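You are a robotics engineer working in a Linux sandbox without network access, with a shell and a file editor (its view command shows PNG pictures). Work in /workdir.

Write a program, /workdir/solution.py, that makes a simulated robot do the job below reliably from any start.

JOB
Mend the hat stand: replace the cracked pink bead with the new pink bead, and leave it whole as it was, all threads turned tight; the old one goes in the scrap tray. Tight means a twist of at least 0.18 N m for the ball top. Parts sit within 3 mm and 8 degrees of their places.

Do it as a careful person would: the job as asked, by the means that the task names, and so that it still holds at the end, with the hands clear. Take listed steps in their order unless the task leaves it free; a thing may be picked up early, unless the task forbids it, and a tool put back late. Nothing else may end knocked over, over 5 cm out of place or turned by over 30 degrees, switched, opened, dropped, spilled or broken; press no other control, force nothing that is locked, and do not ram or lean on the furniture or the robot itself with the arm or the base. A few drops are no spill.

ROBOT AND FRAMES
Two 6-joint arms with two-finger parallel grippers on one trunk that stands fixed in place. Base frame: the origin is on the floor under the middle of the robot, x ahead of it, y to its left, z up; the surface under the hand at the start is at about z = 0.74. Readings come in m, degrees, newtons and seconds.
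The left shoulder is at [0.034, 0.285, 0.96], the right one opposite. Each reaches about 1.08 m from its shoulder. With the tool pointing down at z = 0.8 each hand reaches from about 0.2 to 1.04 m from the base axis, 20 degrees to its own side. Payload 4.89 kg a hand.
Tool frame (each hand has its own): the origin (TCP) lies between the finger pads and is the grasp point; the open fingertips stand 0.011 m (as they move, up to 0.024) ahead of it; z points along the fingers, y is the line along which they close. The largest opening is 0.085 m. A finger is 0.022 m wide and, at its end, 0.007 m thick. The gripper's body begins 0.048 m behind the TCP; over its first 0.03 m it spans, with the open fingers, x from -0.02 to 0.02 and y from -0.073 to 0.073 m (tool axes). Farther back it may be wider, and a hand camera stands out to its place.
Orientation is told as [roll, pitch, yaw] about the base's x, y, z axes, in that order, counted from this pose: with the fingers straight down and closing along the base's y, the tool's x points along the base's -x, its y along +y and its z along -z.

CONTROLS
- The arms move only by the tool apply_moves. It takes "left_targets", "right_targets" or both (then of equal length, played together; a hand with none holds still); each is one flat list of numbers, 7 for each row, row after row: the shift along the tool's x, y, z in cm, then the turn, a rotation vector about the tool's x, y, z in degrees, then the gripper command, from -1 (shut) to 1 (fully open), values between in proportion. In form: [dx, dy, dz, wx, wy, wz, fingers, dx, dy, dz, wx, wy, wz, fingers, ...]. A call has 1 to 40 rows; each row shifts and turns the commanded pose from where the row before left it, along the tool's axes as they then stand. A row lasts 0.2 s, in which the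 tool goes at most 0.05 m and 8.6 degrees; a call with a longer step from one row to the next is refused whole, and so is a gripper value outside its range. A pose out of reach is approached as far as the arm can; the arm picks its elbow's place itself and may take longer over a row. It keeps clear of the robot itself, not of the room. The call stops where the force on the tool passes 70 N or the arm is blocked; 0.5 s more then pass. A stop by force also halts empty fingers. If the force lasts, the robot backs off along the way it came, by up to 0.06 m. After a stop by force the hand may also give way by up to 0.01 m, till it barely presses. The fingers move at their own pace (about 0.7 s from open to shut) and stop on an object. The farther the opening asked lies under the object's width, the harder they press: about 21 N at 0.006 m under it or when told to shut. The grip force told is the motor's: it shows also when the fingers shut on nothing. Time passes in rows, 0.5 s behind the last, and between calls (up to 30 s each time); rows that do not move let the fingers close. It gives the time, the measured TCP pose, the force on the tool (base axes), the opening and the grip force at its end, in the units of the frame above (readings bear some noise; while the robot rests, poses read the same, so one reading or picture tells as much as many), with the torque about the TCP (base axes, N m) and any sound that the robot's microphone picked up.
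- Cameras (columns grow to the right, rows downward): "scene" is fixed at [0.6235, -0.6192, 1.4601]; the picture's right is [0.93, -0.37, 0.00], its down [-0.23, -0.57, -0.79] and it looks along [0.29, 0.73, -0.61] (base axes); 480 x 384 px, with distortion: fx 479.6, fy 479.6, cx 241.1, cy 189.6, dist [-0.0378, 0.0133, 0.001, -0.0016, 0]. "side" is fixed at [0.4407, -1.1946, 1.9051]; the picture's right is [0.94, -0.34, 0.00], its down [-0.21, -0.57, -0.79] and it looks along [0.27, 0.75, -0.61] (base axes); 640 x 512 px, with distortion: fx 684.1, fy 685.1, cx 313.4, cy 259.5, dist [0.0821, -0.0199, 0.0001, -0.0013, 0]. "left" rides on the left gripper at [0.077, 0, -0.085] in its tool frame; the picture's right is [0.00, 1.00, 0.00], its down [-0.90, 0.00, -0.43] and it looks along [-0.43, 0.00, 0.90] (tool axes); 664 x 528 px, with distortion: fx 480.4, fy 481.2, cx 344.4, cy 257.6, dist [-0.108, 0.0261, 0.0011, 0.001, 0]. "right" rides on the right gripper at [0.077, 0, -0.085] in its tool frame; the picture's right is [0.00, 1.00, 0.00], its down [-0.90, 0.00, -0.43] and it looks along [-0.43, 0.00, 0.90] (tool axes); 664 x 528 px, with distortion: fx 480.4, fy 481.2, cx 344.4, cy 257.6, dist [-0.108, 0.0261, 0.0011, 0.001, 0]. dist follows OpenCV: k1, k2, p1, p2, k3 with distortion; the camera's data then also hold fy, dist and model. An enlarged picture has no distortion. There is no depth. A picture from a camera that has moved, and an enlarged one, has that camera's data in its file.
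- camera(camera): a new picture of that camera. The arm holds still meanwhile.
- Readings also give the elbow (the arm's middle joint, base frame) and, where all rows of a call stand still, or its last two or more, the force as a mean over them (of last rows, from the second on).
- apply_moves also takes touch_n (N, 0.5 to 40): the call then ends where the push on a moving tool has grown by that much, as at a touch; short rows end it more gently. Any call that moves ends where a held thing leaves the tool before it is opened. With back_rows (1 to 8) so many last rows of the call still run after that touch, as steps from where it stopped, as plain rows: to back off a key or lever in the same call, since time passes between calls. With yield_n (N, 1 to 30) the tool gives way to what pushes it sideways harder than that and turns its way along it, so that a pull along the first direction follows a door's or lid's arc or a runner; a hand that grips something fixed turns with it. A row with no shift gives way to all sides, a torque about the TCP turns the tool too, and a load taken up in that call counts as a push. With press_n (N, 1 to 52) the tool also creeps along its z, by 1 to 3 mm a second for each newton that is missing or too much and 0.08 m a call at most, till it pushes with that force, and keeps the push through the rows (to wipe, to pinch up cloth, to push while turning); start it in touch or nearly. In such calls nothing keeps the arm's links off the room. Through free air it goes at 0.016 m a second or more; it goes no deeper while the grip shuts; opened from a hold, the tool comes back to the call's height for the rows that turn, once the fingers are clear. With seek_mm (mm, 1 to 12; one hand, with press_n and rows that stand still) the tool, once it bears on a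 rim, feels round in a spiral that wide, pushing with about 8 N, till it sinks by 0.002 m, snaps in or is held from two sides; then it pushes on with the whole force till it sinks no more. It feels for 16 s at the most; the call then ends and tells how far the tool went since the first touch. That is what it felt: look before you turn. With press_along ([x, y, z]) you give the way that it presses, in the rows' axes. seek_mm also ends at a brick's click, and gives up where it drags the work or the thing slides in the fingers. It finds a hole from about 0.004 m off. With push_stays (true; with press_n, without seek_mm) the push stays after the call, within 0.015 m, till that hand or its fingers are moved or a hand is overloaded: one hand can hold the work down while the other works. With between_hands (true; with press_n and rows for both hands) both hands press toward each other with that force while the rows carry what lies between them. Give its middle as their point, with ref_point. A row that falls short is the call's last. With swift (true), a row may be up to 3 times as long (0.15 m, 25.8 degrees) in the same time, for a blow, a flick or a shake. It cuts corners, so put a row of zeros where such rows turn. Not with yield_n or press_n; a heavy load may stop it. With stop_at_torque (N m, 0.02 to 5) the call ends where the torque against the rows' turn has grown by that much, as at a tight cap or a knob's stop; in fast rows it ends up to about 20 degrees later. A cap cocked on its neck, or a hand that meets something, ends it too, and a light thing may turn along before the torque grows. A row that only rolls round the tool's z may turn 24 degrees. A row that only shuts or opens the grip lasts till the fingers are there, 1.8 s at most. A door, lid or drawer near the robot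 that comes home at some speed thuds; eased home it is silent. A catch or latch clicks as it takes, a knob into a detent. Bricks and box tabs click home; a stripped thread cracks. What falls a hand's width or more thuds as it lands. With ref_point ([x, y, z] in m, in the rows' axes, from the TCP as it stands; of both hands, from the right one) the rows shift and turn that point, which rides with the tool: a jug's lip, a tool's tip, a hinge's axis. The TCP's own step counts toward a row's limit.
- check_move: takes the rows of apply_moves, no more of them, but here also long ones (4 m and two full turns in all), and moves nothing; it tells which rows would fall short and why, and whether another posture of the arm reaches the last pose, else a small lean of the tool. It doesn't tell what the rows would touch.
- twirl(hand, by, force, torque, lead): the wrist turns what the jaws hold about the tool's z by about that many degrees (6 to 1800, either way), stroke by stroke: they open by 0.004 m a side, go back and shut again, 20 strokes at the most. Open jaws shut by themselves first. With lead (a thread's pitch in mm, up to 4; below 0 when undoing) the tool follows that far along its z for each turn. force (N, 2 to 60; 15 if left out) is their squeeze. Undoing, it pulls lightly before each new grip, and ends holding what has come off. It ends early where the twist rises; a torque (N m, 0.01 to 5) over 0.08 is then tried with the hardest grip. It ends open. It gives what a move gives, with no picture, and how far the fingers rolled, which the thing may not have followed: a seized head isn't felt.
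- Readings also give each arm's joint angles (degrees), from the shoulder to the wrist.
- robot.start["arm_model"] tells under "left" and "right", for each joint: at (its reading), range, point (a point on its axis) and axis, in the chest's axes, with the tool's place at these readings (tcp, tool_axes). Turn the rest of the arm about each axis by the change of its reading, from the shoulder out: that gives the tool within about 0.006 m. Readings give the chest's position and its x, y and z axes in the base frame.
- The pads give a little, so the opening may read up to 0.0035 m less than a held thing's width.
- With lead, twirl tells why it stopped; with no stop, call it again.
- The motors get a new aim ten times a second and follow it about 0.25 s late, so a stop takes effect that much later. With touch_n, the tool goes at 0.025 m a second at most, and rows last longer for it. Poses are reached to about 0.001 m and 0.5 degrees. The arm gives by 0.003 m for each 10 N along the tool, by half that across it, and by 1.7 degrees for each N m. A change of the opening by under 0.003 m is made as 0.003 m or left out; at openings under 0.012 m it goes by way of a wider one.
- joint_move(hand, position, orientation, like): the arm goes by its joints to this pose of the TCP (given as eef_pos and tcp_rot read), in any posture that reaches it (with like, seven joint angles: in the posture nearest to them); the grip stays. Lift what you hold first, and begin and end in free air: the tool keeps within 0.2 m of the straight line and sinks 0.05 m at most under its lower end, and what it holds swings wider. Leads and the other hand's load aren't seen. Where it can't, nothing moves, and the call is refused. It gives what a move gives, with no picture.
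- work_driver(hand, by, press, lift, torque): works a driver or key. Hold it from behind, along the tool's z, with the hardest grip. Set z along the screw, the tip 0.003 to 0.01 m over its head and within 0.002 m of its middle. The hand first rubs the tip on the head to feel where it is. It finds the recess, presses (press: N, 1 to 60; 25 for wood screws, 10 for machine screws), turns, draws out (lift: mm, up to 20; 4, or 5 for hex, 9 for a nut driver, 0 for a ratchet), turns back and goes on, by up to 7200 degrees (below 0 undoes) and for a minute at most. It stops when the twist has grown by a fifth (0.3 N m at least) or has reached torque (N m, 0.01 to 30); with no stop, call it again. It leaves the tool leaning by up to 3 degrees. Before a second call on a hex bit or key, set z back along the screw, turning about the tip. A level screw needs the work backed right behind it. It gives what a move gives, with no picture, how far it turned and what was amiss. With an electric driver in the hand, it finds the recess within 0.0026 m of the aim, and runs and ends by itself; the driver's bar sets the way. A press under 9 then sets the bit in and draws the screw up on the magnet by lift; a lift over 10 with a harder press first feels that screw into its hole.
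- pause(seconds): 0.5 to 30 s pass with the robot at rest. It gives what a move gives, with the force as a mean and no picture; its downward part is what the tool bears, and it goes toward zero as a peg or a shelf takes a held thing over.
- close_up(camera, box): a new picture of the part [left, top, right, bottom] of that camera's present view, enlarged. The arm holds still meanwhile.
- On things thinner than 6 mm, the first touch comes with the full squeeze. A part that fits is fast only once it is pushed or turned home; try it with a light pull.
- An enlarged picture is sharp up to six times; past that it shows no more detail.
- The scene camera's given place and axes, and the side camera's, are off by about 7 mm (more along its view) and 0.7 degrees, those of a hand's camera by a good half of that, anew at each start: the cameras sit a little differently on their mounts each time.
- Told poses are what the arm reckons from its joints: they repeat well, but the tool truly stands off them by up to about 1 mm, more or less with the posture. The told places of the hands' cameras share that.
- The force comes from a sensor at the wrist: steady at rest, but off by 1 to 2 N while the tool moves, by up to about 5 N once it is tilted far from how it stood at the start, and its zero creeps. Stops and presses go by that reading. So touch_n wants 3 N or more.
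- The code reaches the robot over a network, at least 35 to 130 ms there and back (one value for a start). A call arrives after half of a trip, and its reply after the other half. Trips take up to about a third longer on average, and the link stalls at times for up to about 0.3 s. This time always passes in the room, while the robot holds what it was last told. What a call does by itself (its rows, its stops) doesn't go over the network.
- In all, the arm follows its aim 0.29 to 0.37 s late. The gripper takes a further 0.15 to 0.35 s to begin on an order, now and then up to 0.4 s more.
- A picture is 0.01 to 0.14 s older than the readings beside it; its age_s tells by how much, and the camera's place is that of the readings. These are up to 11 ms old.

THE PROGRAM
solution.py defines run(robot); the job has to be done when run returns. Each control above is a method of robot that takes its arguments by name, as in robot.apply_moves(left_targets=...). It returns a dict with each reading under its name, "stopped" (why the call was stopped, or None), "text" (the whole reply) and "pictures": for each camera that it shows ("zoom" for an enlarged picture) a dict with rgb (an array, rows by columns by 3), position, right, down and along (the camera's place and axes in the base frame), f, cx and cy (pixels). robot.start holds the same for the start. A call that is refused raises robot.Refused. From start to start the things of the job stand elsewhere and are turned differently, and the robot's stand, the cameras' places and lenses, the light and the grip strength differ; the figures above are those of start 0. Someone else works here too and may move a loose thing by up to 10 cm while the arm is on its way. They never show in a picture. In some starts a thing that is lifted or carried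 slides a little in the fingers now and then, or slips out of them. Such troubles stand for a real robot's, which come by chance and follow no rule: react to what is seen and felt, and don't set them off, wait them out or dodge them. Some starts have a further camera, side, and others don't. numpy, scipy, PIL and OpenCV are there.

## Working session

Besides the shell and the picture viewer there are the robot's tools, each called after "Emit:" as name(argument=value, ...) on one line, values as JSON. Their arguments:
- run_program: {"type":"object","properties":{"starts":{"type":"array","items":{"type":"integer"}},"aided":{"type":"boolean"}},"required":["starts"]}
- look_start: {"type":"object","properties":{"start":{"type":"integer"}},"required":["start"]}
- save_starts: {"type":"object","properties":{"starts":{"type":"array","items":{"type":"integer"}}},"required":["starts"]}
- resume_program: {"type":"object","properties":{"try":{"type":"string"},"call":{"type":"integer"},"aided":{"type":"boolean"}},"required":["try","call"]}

Start 0 reads:
clock: 0.0
left_eef_pos: [0.5258, 0.1932, 1.0861]
left_tcp_rot: [0.0, 0.0, 0.0]
left_force: [-0.2, 0.0, 0.0]
left_torque: [0.0, -0.03, -0.01]
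left_width: 0.0851
left_gripper_force: 0.1
left_joint angles: [11.0, 1.7, 0.0, 96.7, 98.3, 90.0, 11.0]
left_elbow: [0.0711, 0.4111, 1.3849]
right_eef_pos: [0.5342, -0.1696, 1.1017]
right_tcp_rot: [0.0, -0.1, 0.0]
right_force: [0.0, 0.1, -0.5]
right_torque: [-0.02, 0.0, 0.0]
right_width: 0.0851
right_gripper_force: 0.0
right_joint angles: [13.4, 3.9, 0.0, 91.9, 95.9, 90.0, 13.4]
right_elbow: [0.0871, -0.406, 1.384]
chest position: [0.0001, -0.0, 0.9599]
chest axes: [[1.0, -0.0002, 0.0], [0.0002, 1.0, 0.0], [0.0, 0.0, 1.0]]
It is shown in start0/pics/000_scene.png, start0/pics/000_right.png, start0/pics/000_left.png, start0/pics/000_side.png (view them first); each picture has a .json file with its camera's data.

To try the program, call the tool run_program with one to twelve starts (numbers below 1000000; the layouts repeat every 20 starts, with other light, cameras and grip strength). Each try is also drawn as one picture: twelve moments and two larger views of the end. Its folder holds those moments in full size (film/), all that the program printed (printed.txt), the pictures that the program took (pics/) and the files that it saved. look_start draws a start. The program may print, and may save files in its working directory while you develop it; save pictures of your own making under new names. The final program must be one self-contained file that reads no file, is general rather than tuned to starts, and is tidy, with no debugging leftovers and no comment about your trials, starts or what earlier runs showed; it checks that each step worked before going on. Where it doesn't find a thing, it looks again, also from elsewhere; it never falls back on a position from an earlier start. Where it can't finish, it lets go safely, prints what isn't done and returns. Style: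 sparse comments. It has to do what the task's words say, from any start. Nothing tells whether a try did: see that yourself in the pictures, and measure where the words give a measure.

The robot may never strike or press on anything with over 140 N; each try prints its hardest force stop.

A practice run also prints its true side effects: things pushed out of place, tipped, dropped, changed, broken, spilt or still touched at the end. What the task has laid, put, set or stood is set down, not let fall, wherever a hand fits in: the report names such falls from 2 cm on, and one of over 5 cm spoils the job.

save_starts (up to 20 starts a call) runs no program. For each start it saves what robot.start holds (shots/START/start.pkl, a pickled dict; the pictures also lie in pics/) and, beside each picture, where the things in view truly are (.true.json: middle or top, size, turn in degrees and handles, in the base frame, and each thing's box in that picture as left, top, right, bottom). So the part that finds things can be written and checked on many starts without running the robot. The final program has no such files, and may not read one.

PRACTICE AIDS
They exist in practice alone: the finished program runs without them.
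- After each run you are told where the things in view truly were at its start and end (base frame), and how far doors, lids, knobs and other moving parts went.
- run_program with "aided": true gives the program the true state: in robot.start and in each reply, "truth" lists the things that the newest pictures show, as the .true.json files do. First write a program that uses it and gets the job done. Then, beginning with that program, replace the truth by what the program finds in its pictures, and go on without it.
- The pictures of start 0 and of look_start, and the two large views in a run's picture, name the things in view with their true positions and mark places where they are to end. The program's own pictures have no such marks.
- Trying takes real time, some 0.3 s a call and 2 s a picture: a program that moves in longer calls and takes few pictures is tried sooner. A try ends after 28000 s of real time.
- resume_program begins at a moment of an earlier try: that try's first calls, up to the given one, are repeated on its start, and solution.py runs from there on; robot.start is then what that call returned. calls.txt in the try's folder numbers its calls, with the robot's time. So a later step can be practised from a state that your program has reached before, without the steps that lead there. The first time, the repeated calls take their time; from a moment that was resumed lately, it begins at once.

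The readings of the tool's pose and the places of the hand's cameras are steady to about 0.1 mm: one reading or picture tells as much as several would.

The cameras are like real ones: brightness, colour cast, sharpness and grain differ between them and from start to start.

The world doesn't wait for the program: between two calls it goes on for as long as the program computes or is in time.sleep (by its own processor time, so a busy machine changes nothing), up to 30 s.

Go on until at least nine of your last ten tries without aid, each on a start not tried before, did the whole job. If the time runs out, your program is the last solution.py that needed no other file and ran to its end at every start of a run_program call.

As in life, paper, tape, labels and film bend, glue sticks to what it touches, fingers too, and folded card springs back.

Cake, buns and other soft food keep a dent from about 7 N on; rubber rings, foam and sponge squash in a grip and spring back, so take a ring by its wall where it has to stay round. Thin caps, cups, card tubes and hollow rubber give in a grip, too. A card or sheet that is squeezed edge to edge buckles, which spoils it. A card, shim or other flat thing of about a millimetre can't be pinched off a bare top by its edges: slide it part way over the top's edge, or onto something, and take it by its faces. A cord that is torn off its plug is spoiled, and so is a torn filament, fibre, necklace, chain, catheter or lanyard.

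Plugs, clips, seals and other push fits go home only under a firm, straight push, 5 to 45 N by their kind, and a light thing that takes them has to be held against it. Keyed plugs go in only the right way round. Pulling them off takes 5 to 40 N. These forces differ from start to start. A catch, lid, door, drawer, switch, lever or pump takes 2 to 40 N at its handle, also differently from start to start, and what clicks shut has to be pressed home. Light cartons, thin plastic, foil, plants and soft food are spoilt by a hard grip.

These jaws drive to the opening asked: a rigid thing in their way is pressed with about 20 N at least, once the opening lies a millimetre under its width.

```bash
cd /workdir; ls -laR . | head -50; cat start0/pics/*.json; nproc; python3 -c "import cv2, scipy, numpy; print(cv2.__version__, scipy.__version__, numpy.__version__)"
```

```text
.:
total 16
drwxr-xr-x  4 agent agent 4096 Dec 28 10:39 .
drwxr-xr-x 22 root  root  4096 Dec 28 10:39 ..
drwxr-xr-x  2 agent agent 4096 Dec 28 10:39 pics
drwxr-xr-x  3 agent agent 4096 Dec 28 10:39 start0

./pics:
total 8
drwxr-xr-x 2 agent agent 4096 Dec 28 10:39 .
drwxr-xr-x 4 agent agent 4096 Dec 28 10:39 ..

./start0:
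total 12
drwxr-xr-x 3 agent agent 4096 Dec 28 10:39 .
drwxr-xr-x 4 agent agent 4096 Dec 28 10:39 ..
drwxr-xr-x 2 agent agent 4096 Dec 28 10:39 pics

./start0/pics:
total 1540
drwxr-xr-x 2 agent agent   4096 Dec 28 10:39 .
drwxr-xr-x 3 agent agent   4096 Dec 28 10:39 ..
-rw-r--r-- 1 agent agent    269 Jan  1  1970 000_left.json
-rw-r--r-- 1 agent agent 494570 Jan  1  1970 000_left.png
-rw-r--r-- 1 agent agent    270 Jan  1  1970 000_right.json
-rw-r--r-- 1 agent agent 345705 Jan  1  1970 000_right.png
-rw-r--r-- 1 agent agent    276 Jan  1  1970 000_scene.json
-rw-r--r-- 1 agent agent 299159 Jan  1  1970 000_scene.png
-rw-r--r-- 1 agent agent    277 Jan  1  1970 000_side.json
-rw-r--r-- 1 agent agent 403255 Jan  1  1970 000_side.png
{"position": [0.4483, 0.1934, 1.1705], "right": [-0.0007, 1.0, -0.0], "down": [0.9026, 0.0007, 0.4305], "along": [0.4305, 0.0003, -0.9026], "f": 480.4, "cx": 344.4, "cy": 257.6, "fy": 481.2, "dist": [-0.108, 0.0261, 0.0011, 0.001, 0], "model": "radial", "age_s": 0.113}{"position": [0.457, -0.1703, 1.1862], "right": [-0.001, 1.0, -0.0006], "down": [0.902, 0.0012, 0.4316], "along": [0.4316, -0.0002, -0.902], "f": 480.4, "cx": 344.4, "cy": 257.6, "fy": 481.2, "dist": [-0.108, 0.0261, 0.0011, 0.001, 0], "model": "radial", "age_s": 0.101}{"position": [0.6235, -0.6192, 1.4601], "right": [0.9306, -0.366, 0.0], "down": [-0.2251, -0.5722, -0.7886], "along": [0.2886, 0.7339, -0.6149], "f": 479.6, "cx": 241.1, "cy": 189.6, "fy": 479.6, "dist": [-0.0378, 0.0133, 0.001, -0.0016, 0], "model": "radial", "age_s": 0.112}{"position": [0.4407, -1.1946, 1.9051], "right": [0.9389, -0.3441, 0.0], "down": [-0.2092, -0.5708, -0.794], "along": [0.2732, 0.7455, -0.6079], "f": 684.1, "cx": 313.4, "cy": 259.5, "fy": 685.1, "dist": [0.0821, -0.0199, 0.0001, -0.0013, 0], "model":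 "radial", "age_s": 0.108}2
4.12.0 1.16.1 2.3.5
```

View /workdir/start0/pics/000_scene.png

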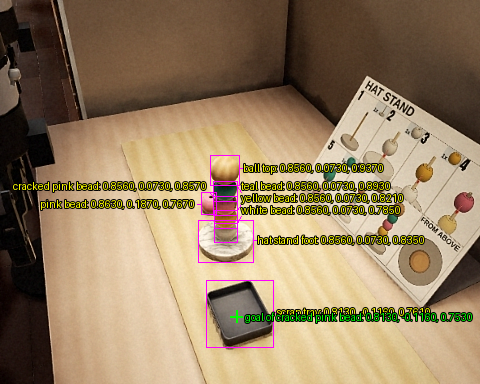

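View /workdir/start0/pics/000_right.png

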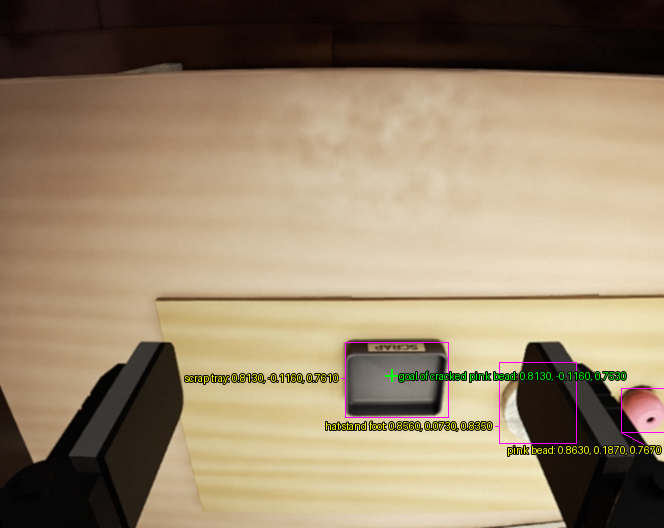

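View /workdir/start0/pics/000_left.png

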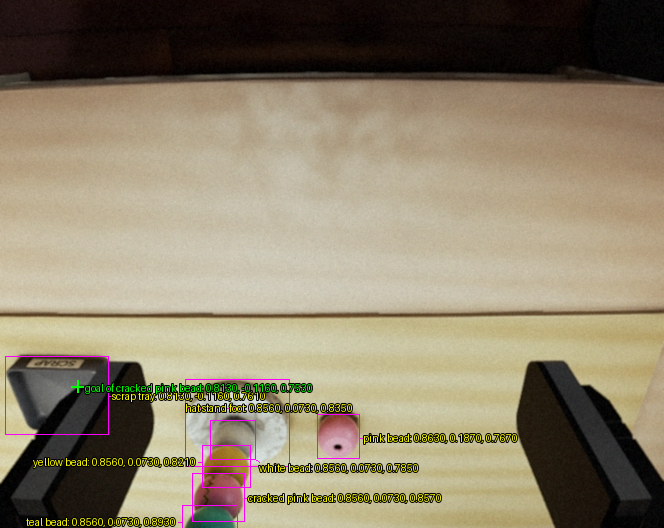

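View /workdir/start0/pics/000_side.png

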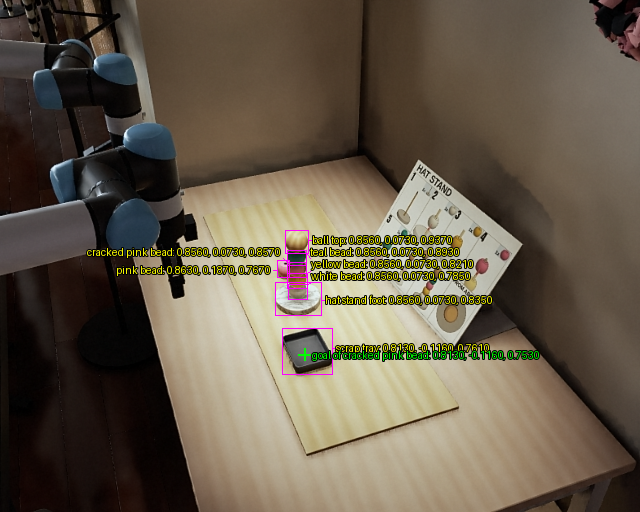

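Emit:
save_starts(starts=[0,1,2,3,4,5,6,7,8,9,10,11,12,13,14,15,16,17,18,19])

```text
shots/0: start.pkl, pics/000_scene.true.json, pics/000_right.true.json, pics/000_left.true.json, pics/000_side.true.json
shots/1: start.pkl, pics/000_scene.true.json, pics/000_right.true.json, pics/000_left.true.json, pics/000_side.true.json
shots/2: start.pkl, pics/000_scene.true.json, pics/000_right.true.json, pics/000_left.true.json, pics/000_side.true.json
shots/3: start.pkl, pics/000_scene.true.json, pics/000_right.true.json, pics/000_left.true.json, pics/000_side.true.json
shots/4: start.pkl, pics/000_scene.true.json, pics/000_right.true.json, pics/000_left.true.json, pics/000_side.true.json
shots/5: start.pkl, pics/000_scene.true.json, pics/000_right.true.json, pics/000_left.true.json, pics/000_side.true.json
shots/6: start.pkl, pics/000_scene.true.json, pics/000_right.true.json, pics/000_left.true.json, pics/000_side.true.json
shots/7: start.pkl, pics/000_scene.true.json, pics/000_right.true.json, pics/000_left.true.json, pics/000_side.true.json
shots/8: start.pkl, pics/000_scene.true.json, pics/000_right.true.json, pics/000_left.true.json, pics/000_side.true.json
shots/9: start.pkl, pics/000_scene.true.json, pics/000_right.true.json, pics/000_left.true.json, pics/000_side.true.json
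shots/10: start.pkl, pics/000_scene.true.json, pics/000_right.true.json, pics/000_left.true.json, pics/000_side.true.json
shots/11: start.pkl, pics/000_scene.true.json, pics/000_right.true.json, pics/000_left.true.json, pics/000_side.true.json
shots/12: start.pkl, pics/000_scene.true.json, pics/000_right.true.json, pics/000_left.true.json, pics/000_side.true.json
shots/13: start.pkl, pics/000_scene.true.json, pics/000_right.true.json, pics/000_left.true.json, pics/000_side.true.json
shots/14: start.pkl, pics/000_scene.true.json, pics/000_right.true.json, pics/000_left.true.json, pics/000_side.true.json
shots/15: start.pkl, pics/000_scene.true.json, pics/000_right.true.json, pics/000_left.true.json, pics/000_side.true.json
shots/16: start.pkl, pics/000_scene.true.json, pics/000_right.true.json, pics/000_left.true.json, pics/000_side.true.json
shots/17: start.pkl, pics/000_scene.true.json, pics/000_right.true.json, pics/000_left.true.json, pics/000_side.true.json
shots/18: start.pkl, pics/000_scene.true.json, pics/000_right.true.json, pics/000_left.true.json, pics/000_side.true.json
shots/19: start.pkl, pics/000_scene.true.json, pics/000_right.true.json, pics/000_left.true.json, pics/000_side.true.json
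```

```bash
cd /workdir; ls shots/0 shots/0/pics; cat shots/0/pics/000_scene.true.json; python3 -c "
import pickle
d=pickle.load(open('shots/0/start.pkl','rb'))
for k,v in d.items():
    if k=='pictures':
        for c,p in v.items(): print(c,{a:(b if a!='rgb' else b.shape) for a,b in p.items()})
    else: print(k,repr(v))
"
```

```text
shots/0:
pics
start.pkl

shots/0/pics:
000_left.json
000_left.png
000_left.true.json
000_right.json
000_right.png
000_right.true.json
000_scene.json
000_scene.png
000_scene.true.json
000_side.json
000_side.png
000_side.true.json
{"time_s": 0.0, "things": [{"name": "hat stand foot", "centre": [0.856, 0.073, 0.835], "size": [0.116, 0.116, 0.172], "yaw": -97.0, "tilt": 0, "foot_top_z": [0.749, 0.921], "box": [198, 220, 253, 262]}, {"name": "white bead", "centre": [0.856, 0.073, 0.785], "size": [0.045, 0.043, 0.036], "yaw": -97.0, "tilt": 0, "foot_top_z": [0.767, 0.803], "box": [214, 223, 237, 242]}, {"name": "yellow bead", "centre": [0.856, 0.073, 0.821], "size": [0.045, 0.043, 0.036], "yaw": -97.0, "tilt": 0, "foot_top_z": [0.803, 0.839], "box": [214, 210, 237, 228]}, {"name": "pink bead", "centre": [0.863, 0.187, 0.767], "size": [0.045, 0.043, 0.036], "yaw": 68.0, "tilt": 0, "foot_top_z": [0.749, 0.785], "box": [201, 192, 216, 214]}, {"name": "teal bead", "centre": [0.856, 0.073, 0.893], "size": [0.045, 0.043, 0.036], "yaw": -97.0, "tilt": 0, "foot_top_z": [0.875, 0.911], "box": [213, 181, 237, 201]}, {"name": "ball top", "centre": [0.856, 0.073, 0.937], "size": [0.055, 0.055, 0.052], "yaw": -97.0, "tilt": 0, "foot_top_z": [0.911, 0.962], "box": [210, 155, 239, 185]}, {"name": "cracked pink bead", "centre": [0.856, 0.073, 0.857], "size": [0.045, 0.043, 0.036], "yaw": -97.0, "tilt": 0, "foot_top_z": [0.839, 0.875], "box": [213, 196, 237,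 215]}, {"name": "scrap", "top": [0.813, -0.116, 0.753], "size": [0.104, 0.084], "yaw": -90.0}, {"name": "scrap tray", "centre": [0.813, -0.116, 0.761], "size": [0.11, 0.09, 0.025], "yaw": -90.0, "tilt": 0, "foot_top_z": [0.749, 0.774], "box": [206, 280, 273, 347]}]}stopped None
text 'clock: 0.0\nleft_eef_pos: [0.5258, 0.1932, 1.0861]\nleft_tcp_rot: [0.0, 0.0, 0.0]\nleft_force: [-0.2, 0.0, 0.0]\nleft_torque: [0.0, -0.03, -0.01]\nleft_width: 0.0851\nleft_gripper_force: 0.1\nleft_joint angles: [11.0, 1.7, 0.0, 96.7, 98.3, 90.0, 11.0]\nleft_elbow: [0.0711, 0.4111, 1.3849]\nright_eef_pos: [0.5342, -0.1696, 1.1017]\nright_tcp_rot: [0.0, -0.1, 0.0]\nright_force: [0.0, 0.1, -0.5]\nright_torque: [-0.02, 0.0, 0.0]\nright_width: 0.0851\nright_gripper_force: 0.0\nright_joint angles: [13.4, 3.9, 0.0, 91.9, 95.9, 90.0, 13.4]\nright_elbow: [0.0871, -0.406, 1.384]\nchest position: [0.0001, -0.0, 0.9599]\nchest axes: [[1.0, -0.0002, 0.0], [0.0002, 1.0, 0.0], [0.0, 0.0, 1.0]]'
clock 0.0
left_eef_pos [0.5258, 0.1932, 1.0861]
left_tcp_rot [0.0, 0.0, 0.0]
left_force [-0.2, 0.0, 0.0]
left_torque [0.0, -0.03, -0.01]
left_width 0.0851
left_gripper_force 0.1
left_joint angles [11.0, 1.7, 0.0, 96.7, 98.3, 90.0, 11.0]
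left_elbow [0.0711, 0.4111, 1.3849]
right_eef_pos [0.5342, -0.1696, 1.1017]
right_tcp_rot [0.0, -0.1, 0.0]
right_force [0.0, 0.1, -0.5]
right_torque [-0.02, 0.0, 0.0]
right_width 0.0851
right_gripper_force 0.0
right_joint angles [13.4, 3.9, 0.0, 91.9, 95.9, 90.0, 13.4]
right_elbow [0.0871, -0.406, 1.384]
chest position [0.0001, -0.0, 0.9599]
chest axes [[1.0, -0.0002, 0.0], [0.0002, 1.0, 0.0], [0.0, 0.0, 1.0]]
scene {'position': array([ 0.6235, -0.6192,  1.4601]), 'right': array([ 0.9306, -0.366 ,  0.    ]), 'down': array([-0.2251, -0.5722, -0.7886]), 'along': array([ 0.2886,  0.7339, -0.6149]), 'f': 479.6, 'cx': 241.1, 'cy': 189.6, 'fy': 479.6, 'dist': array([-0.0378,  0.0133,  0.001 , -0.0016,  0.    ]), 'model': 'radial', 'age_s': 0.112, 'rgb': (384, 480, 3)}
right {'position': array([ 0.457 , -0.1703,  1.1862]), 'right': array([-1.e-03,  1.e+00, -6.e-04]), 'down': array([0.902 , 0.0012, 0.4316]), 'along': array([ 4.316e-01, -2.000e-04, -9.020e-01]), 'f': 480.4, 'cx': 344.4, 'cy': 257.6, 'fy': 481.2, 'dist': array([-0.108 ,  0.0261,  0.0011,  0.001 ,  0.    ]), 'model': 'radial', 'age_s': 0.101, 'rgb': (528, 664, 3)}
left {'position': array([0.4483, 0.1934, 1.1705]), 'right': array([-7.e-04,  1.e+00, -0.e+00]), 'down': array([9.026e-01, 7.000e-04, 4.305e-01]), 'along': array([ 4.305e-01,  3.000e-04, -9.026e-01]), 'f': 480.4, 'cx': 344.4, 'cy': 257.6, 'fy': 481.2, 'dist': array([-0.108 ,  0.0261,  0.0011,  0.001 ,  0.    ]), 'model': 'radial', 'age_s': 0.113, 'rgb': (528, 664, 3)}
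side {'position': array([ 0.4407, -1.1946,  1.9051]), 'right': array([ 0.9389, -0.3441,  0.    ]), 'down': array([-0.2092, -0.5708, -0.794 ]), 'along': array([ 0.2732,  0.7455, -0.6079]), 'f': 684.1, 'cx': 313.4, 'cy': 259.5, 'fy': 685.1, 'dist': array([ 0.0821, -0.0199,  0.0001, -0.0013,  0.    ]), 'model': 'radial', 'age_s': 0.108, 'rgb': (512, 640, 3)}
arm_model {'left': {'at': [10.96, 1.67, 0.01, 96.66, 98.34, 90.02, 10.97], 'range': [[-170.0, 170.0], [-95.0, 112.0], [0.0, 0.0], [2.0, 164.0], [-66.0, 273.0], [-170.0, 170.0], [-175.0, 175.0]], 'point': [[0.06, 0.42, 0.0], [0.0338, 0.2845, 0.0], [0.0338, 0.2845, 0.0], [0.0709, 0.4108, 0.4248], [0.4516, 0.337, 0.368], [0.4275, 0.2124, 0.368], [0.5257, 0.1934, 0.268]], 'axis': [[0.0, 0.0, -1.0], [0.1901, 0.9818, 0.0], [0.0, 0.0, 0.0], [0.1901, 0.9818, 0.0], [-0.1901, -0.9818, 0.0], [0.9818, -0.1901, 0.0001], [-0.0002, -0.0003, 1.0]], 'slides': [False, False, False, False, False, False, False], 'tcp': [0.5257, 0.1934, 0.126], 'tool_axes': [[-1.0, -0.0002, -0.0002], [-0.0002, 1.0, 0.0003], [0.0002, 0.0003, -1.0]]}, 'right': {'at': [13.39, 3.95, 0.0, 91.94, 95.95, 90.01, 13.36], 'range': [[-170.0, 170.0], [-95.0, 112.0], [0.0, 0.0], [2.0, 164.0], [-66.0, 273.0], [-170.0, 170.0], [-175.0, 175.0]], 'point': [[0.06, -0.42, 0.0], [0.028, -0.2858, 0.0], [0.028, -0.2858, 0.0], [0.0868, -0.4064, 0.424], [0.4662, -0.3161, 0.3838], [0.4367, -0.1926, 0.3838], [0.5341, -0.1694, 0.2839]], 'axis': [[0.0, 0.0, 1.0], [-0.2316, 0.9728, 0.0], [0.0, 0.0, 0.0], [-0.2316, 0.9728, 0.0], [0.2316, -0.9728, 0.0], [-0.9728, -0.2316, -0.0011], [0.0011, 0.0001, -1.0]], 'slides': [False, False, False, False, False, False, False], 'tcp': [0.5343, -0.1694, 0.1419], 'tool_axes': [[-1.0, -0.0006, -0.0011], [-0.0006, 1.0, 0.0001], [0.0011, 0.0001, -1.0]]}}
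```

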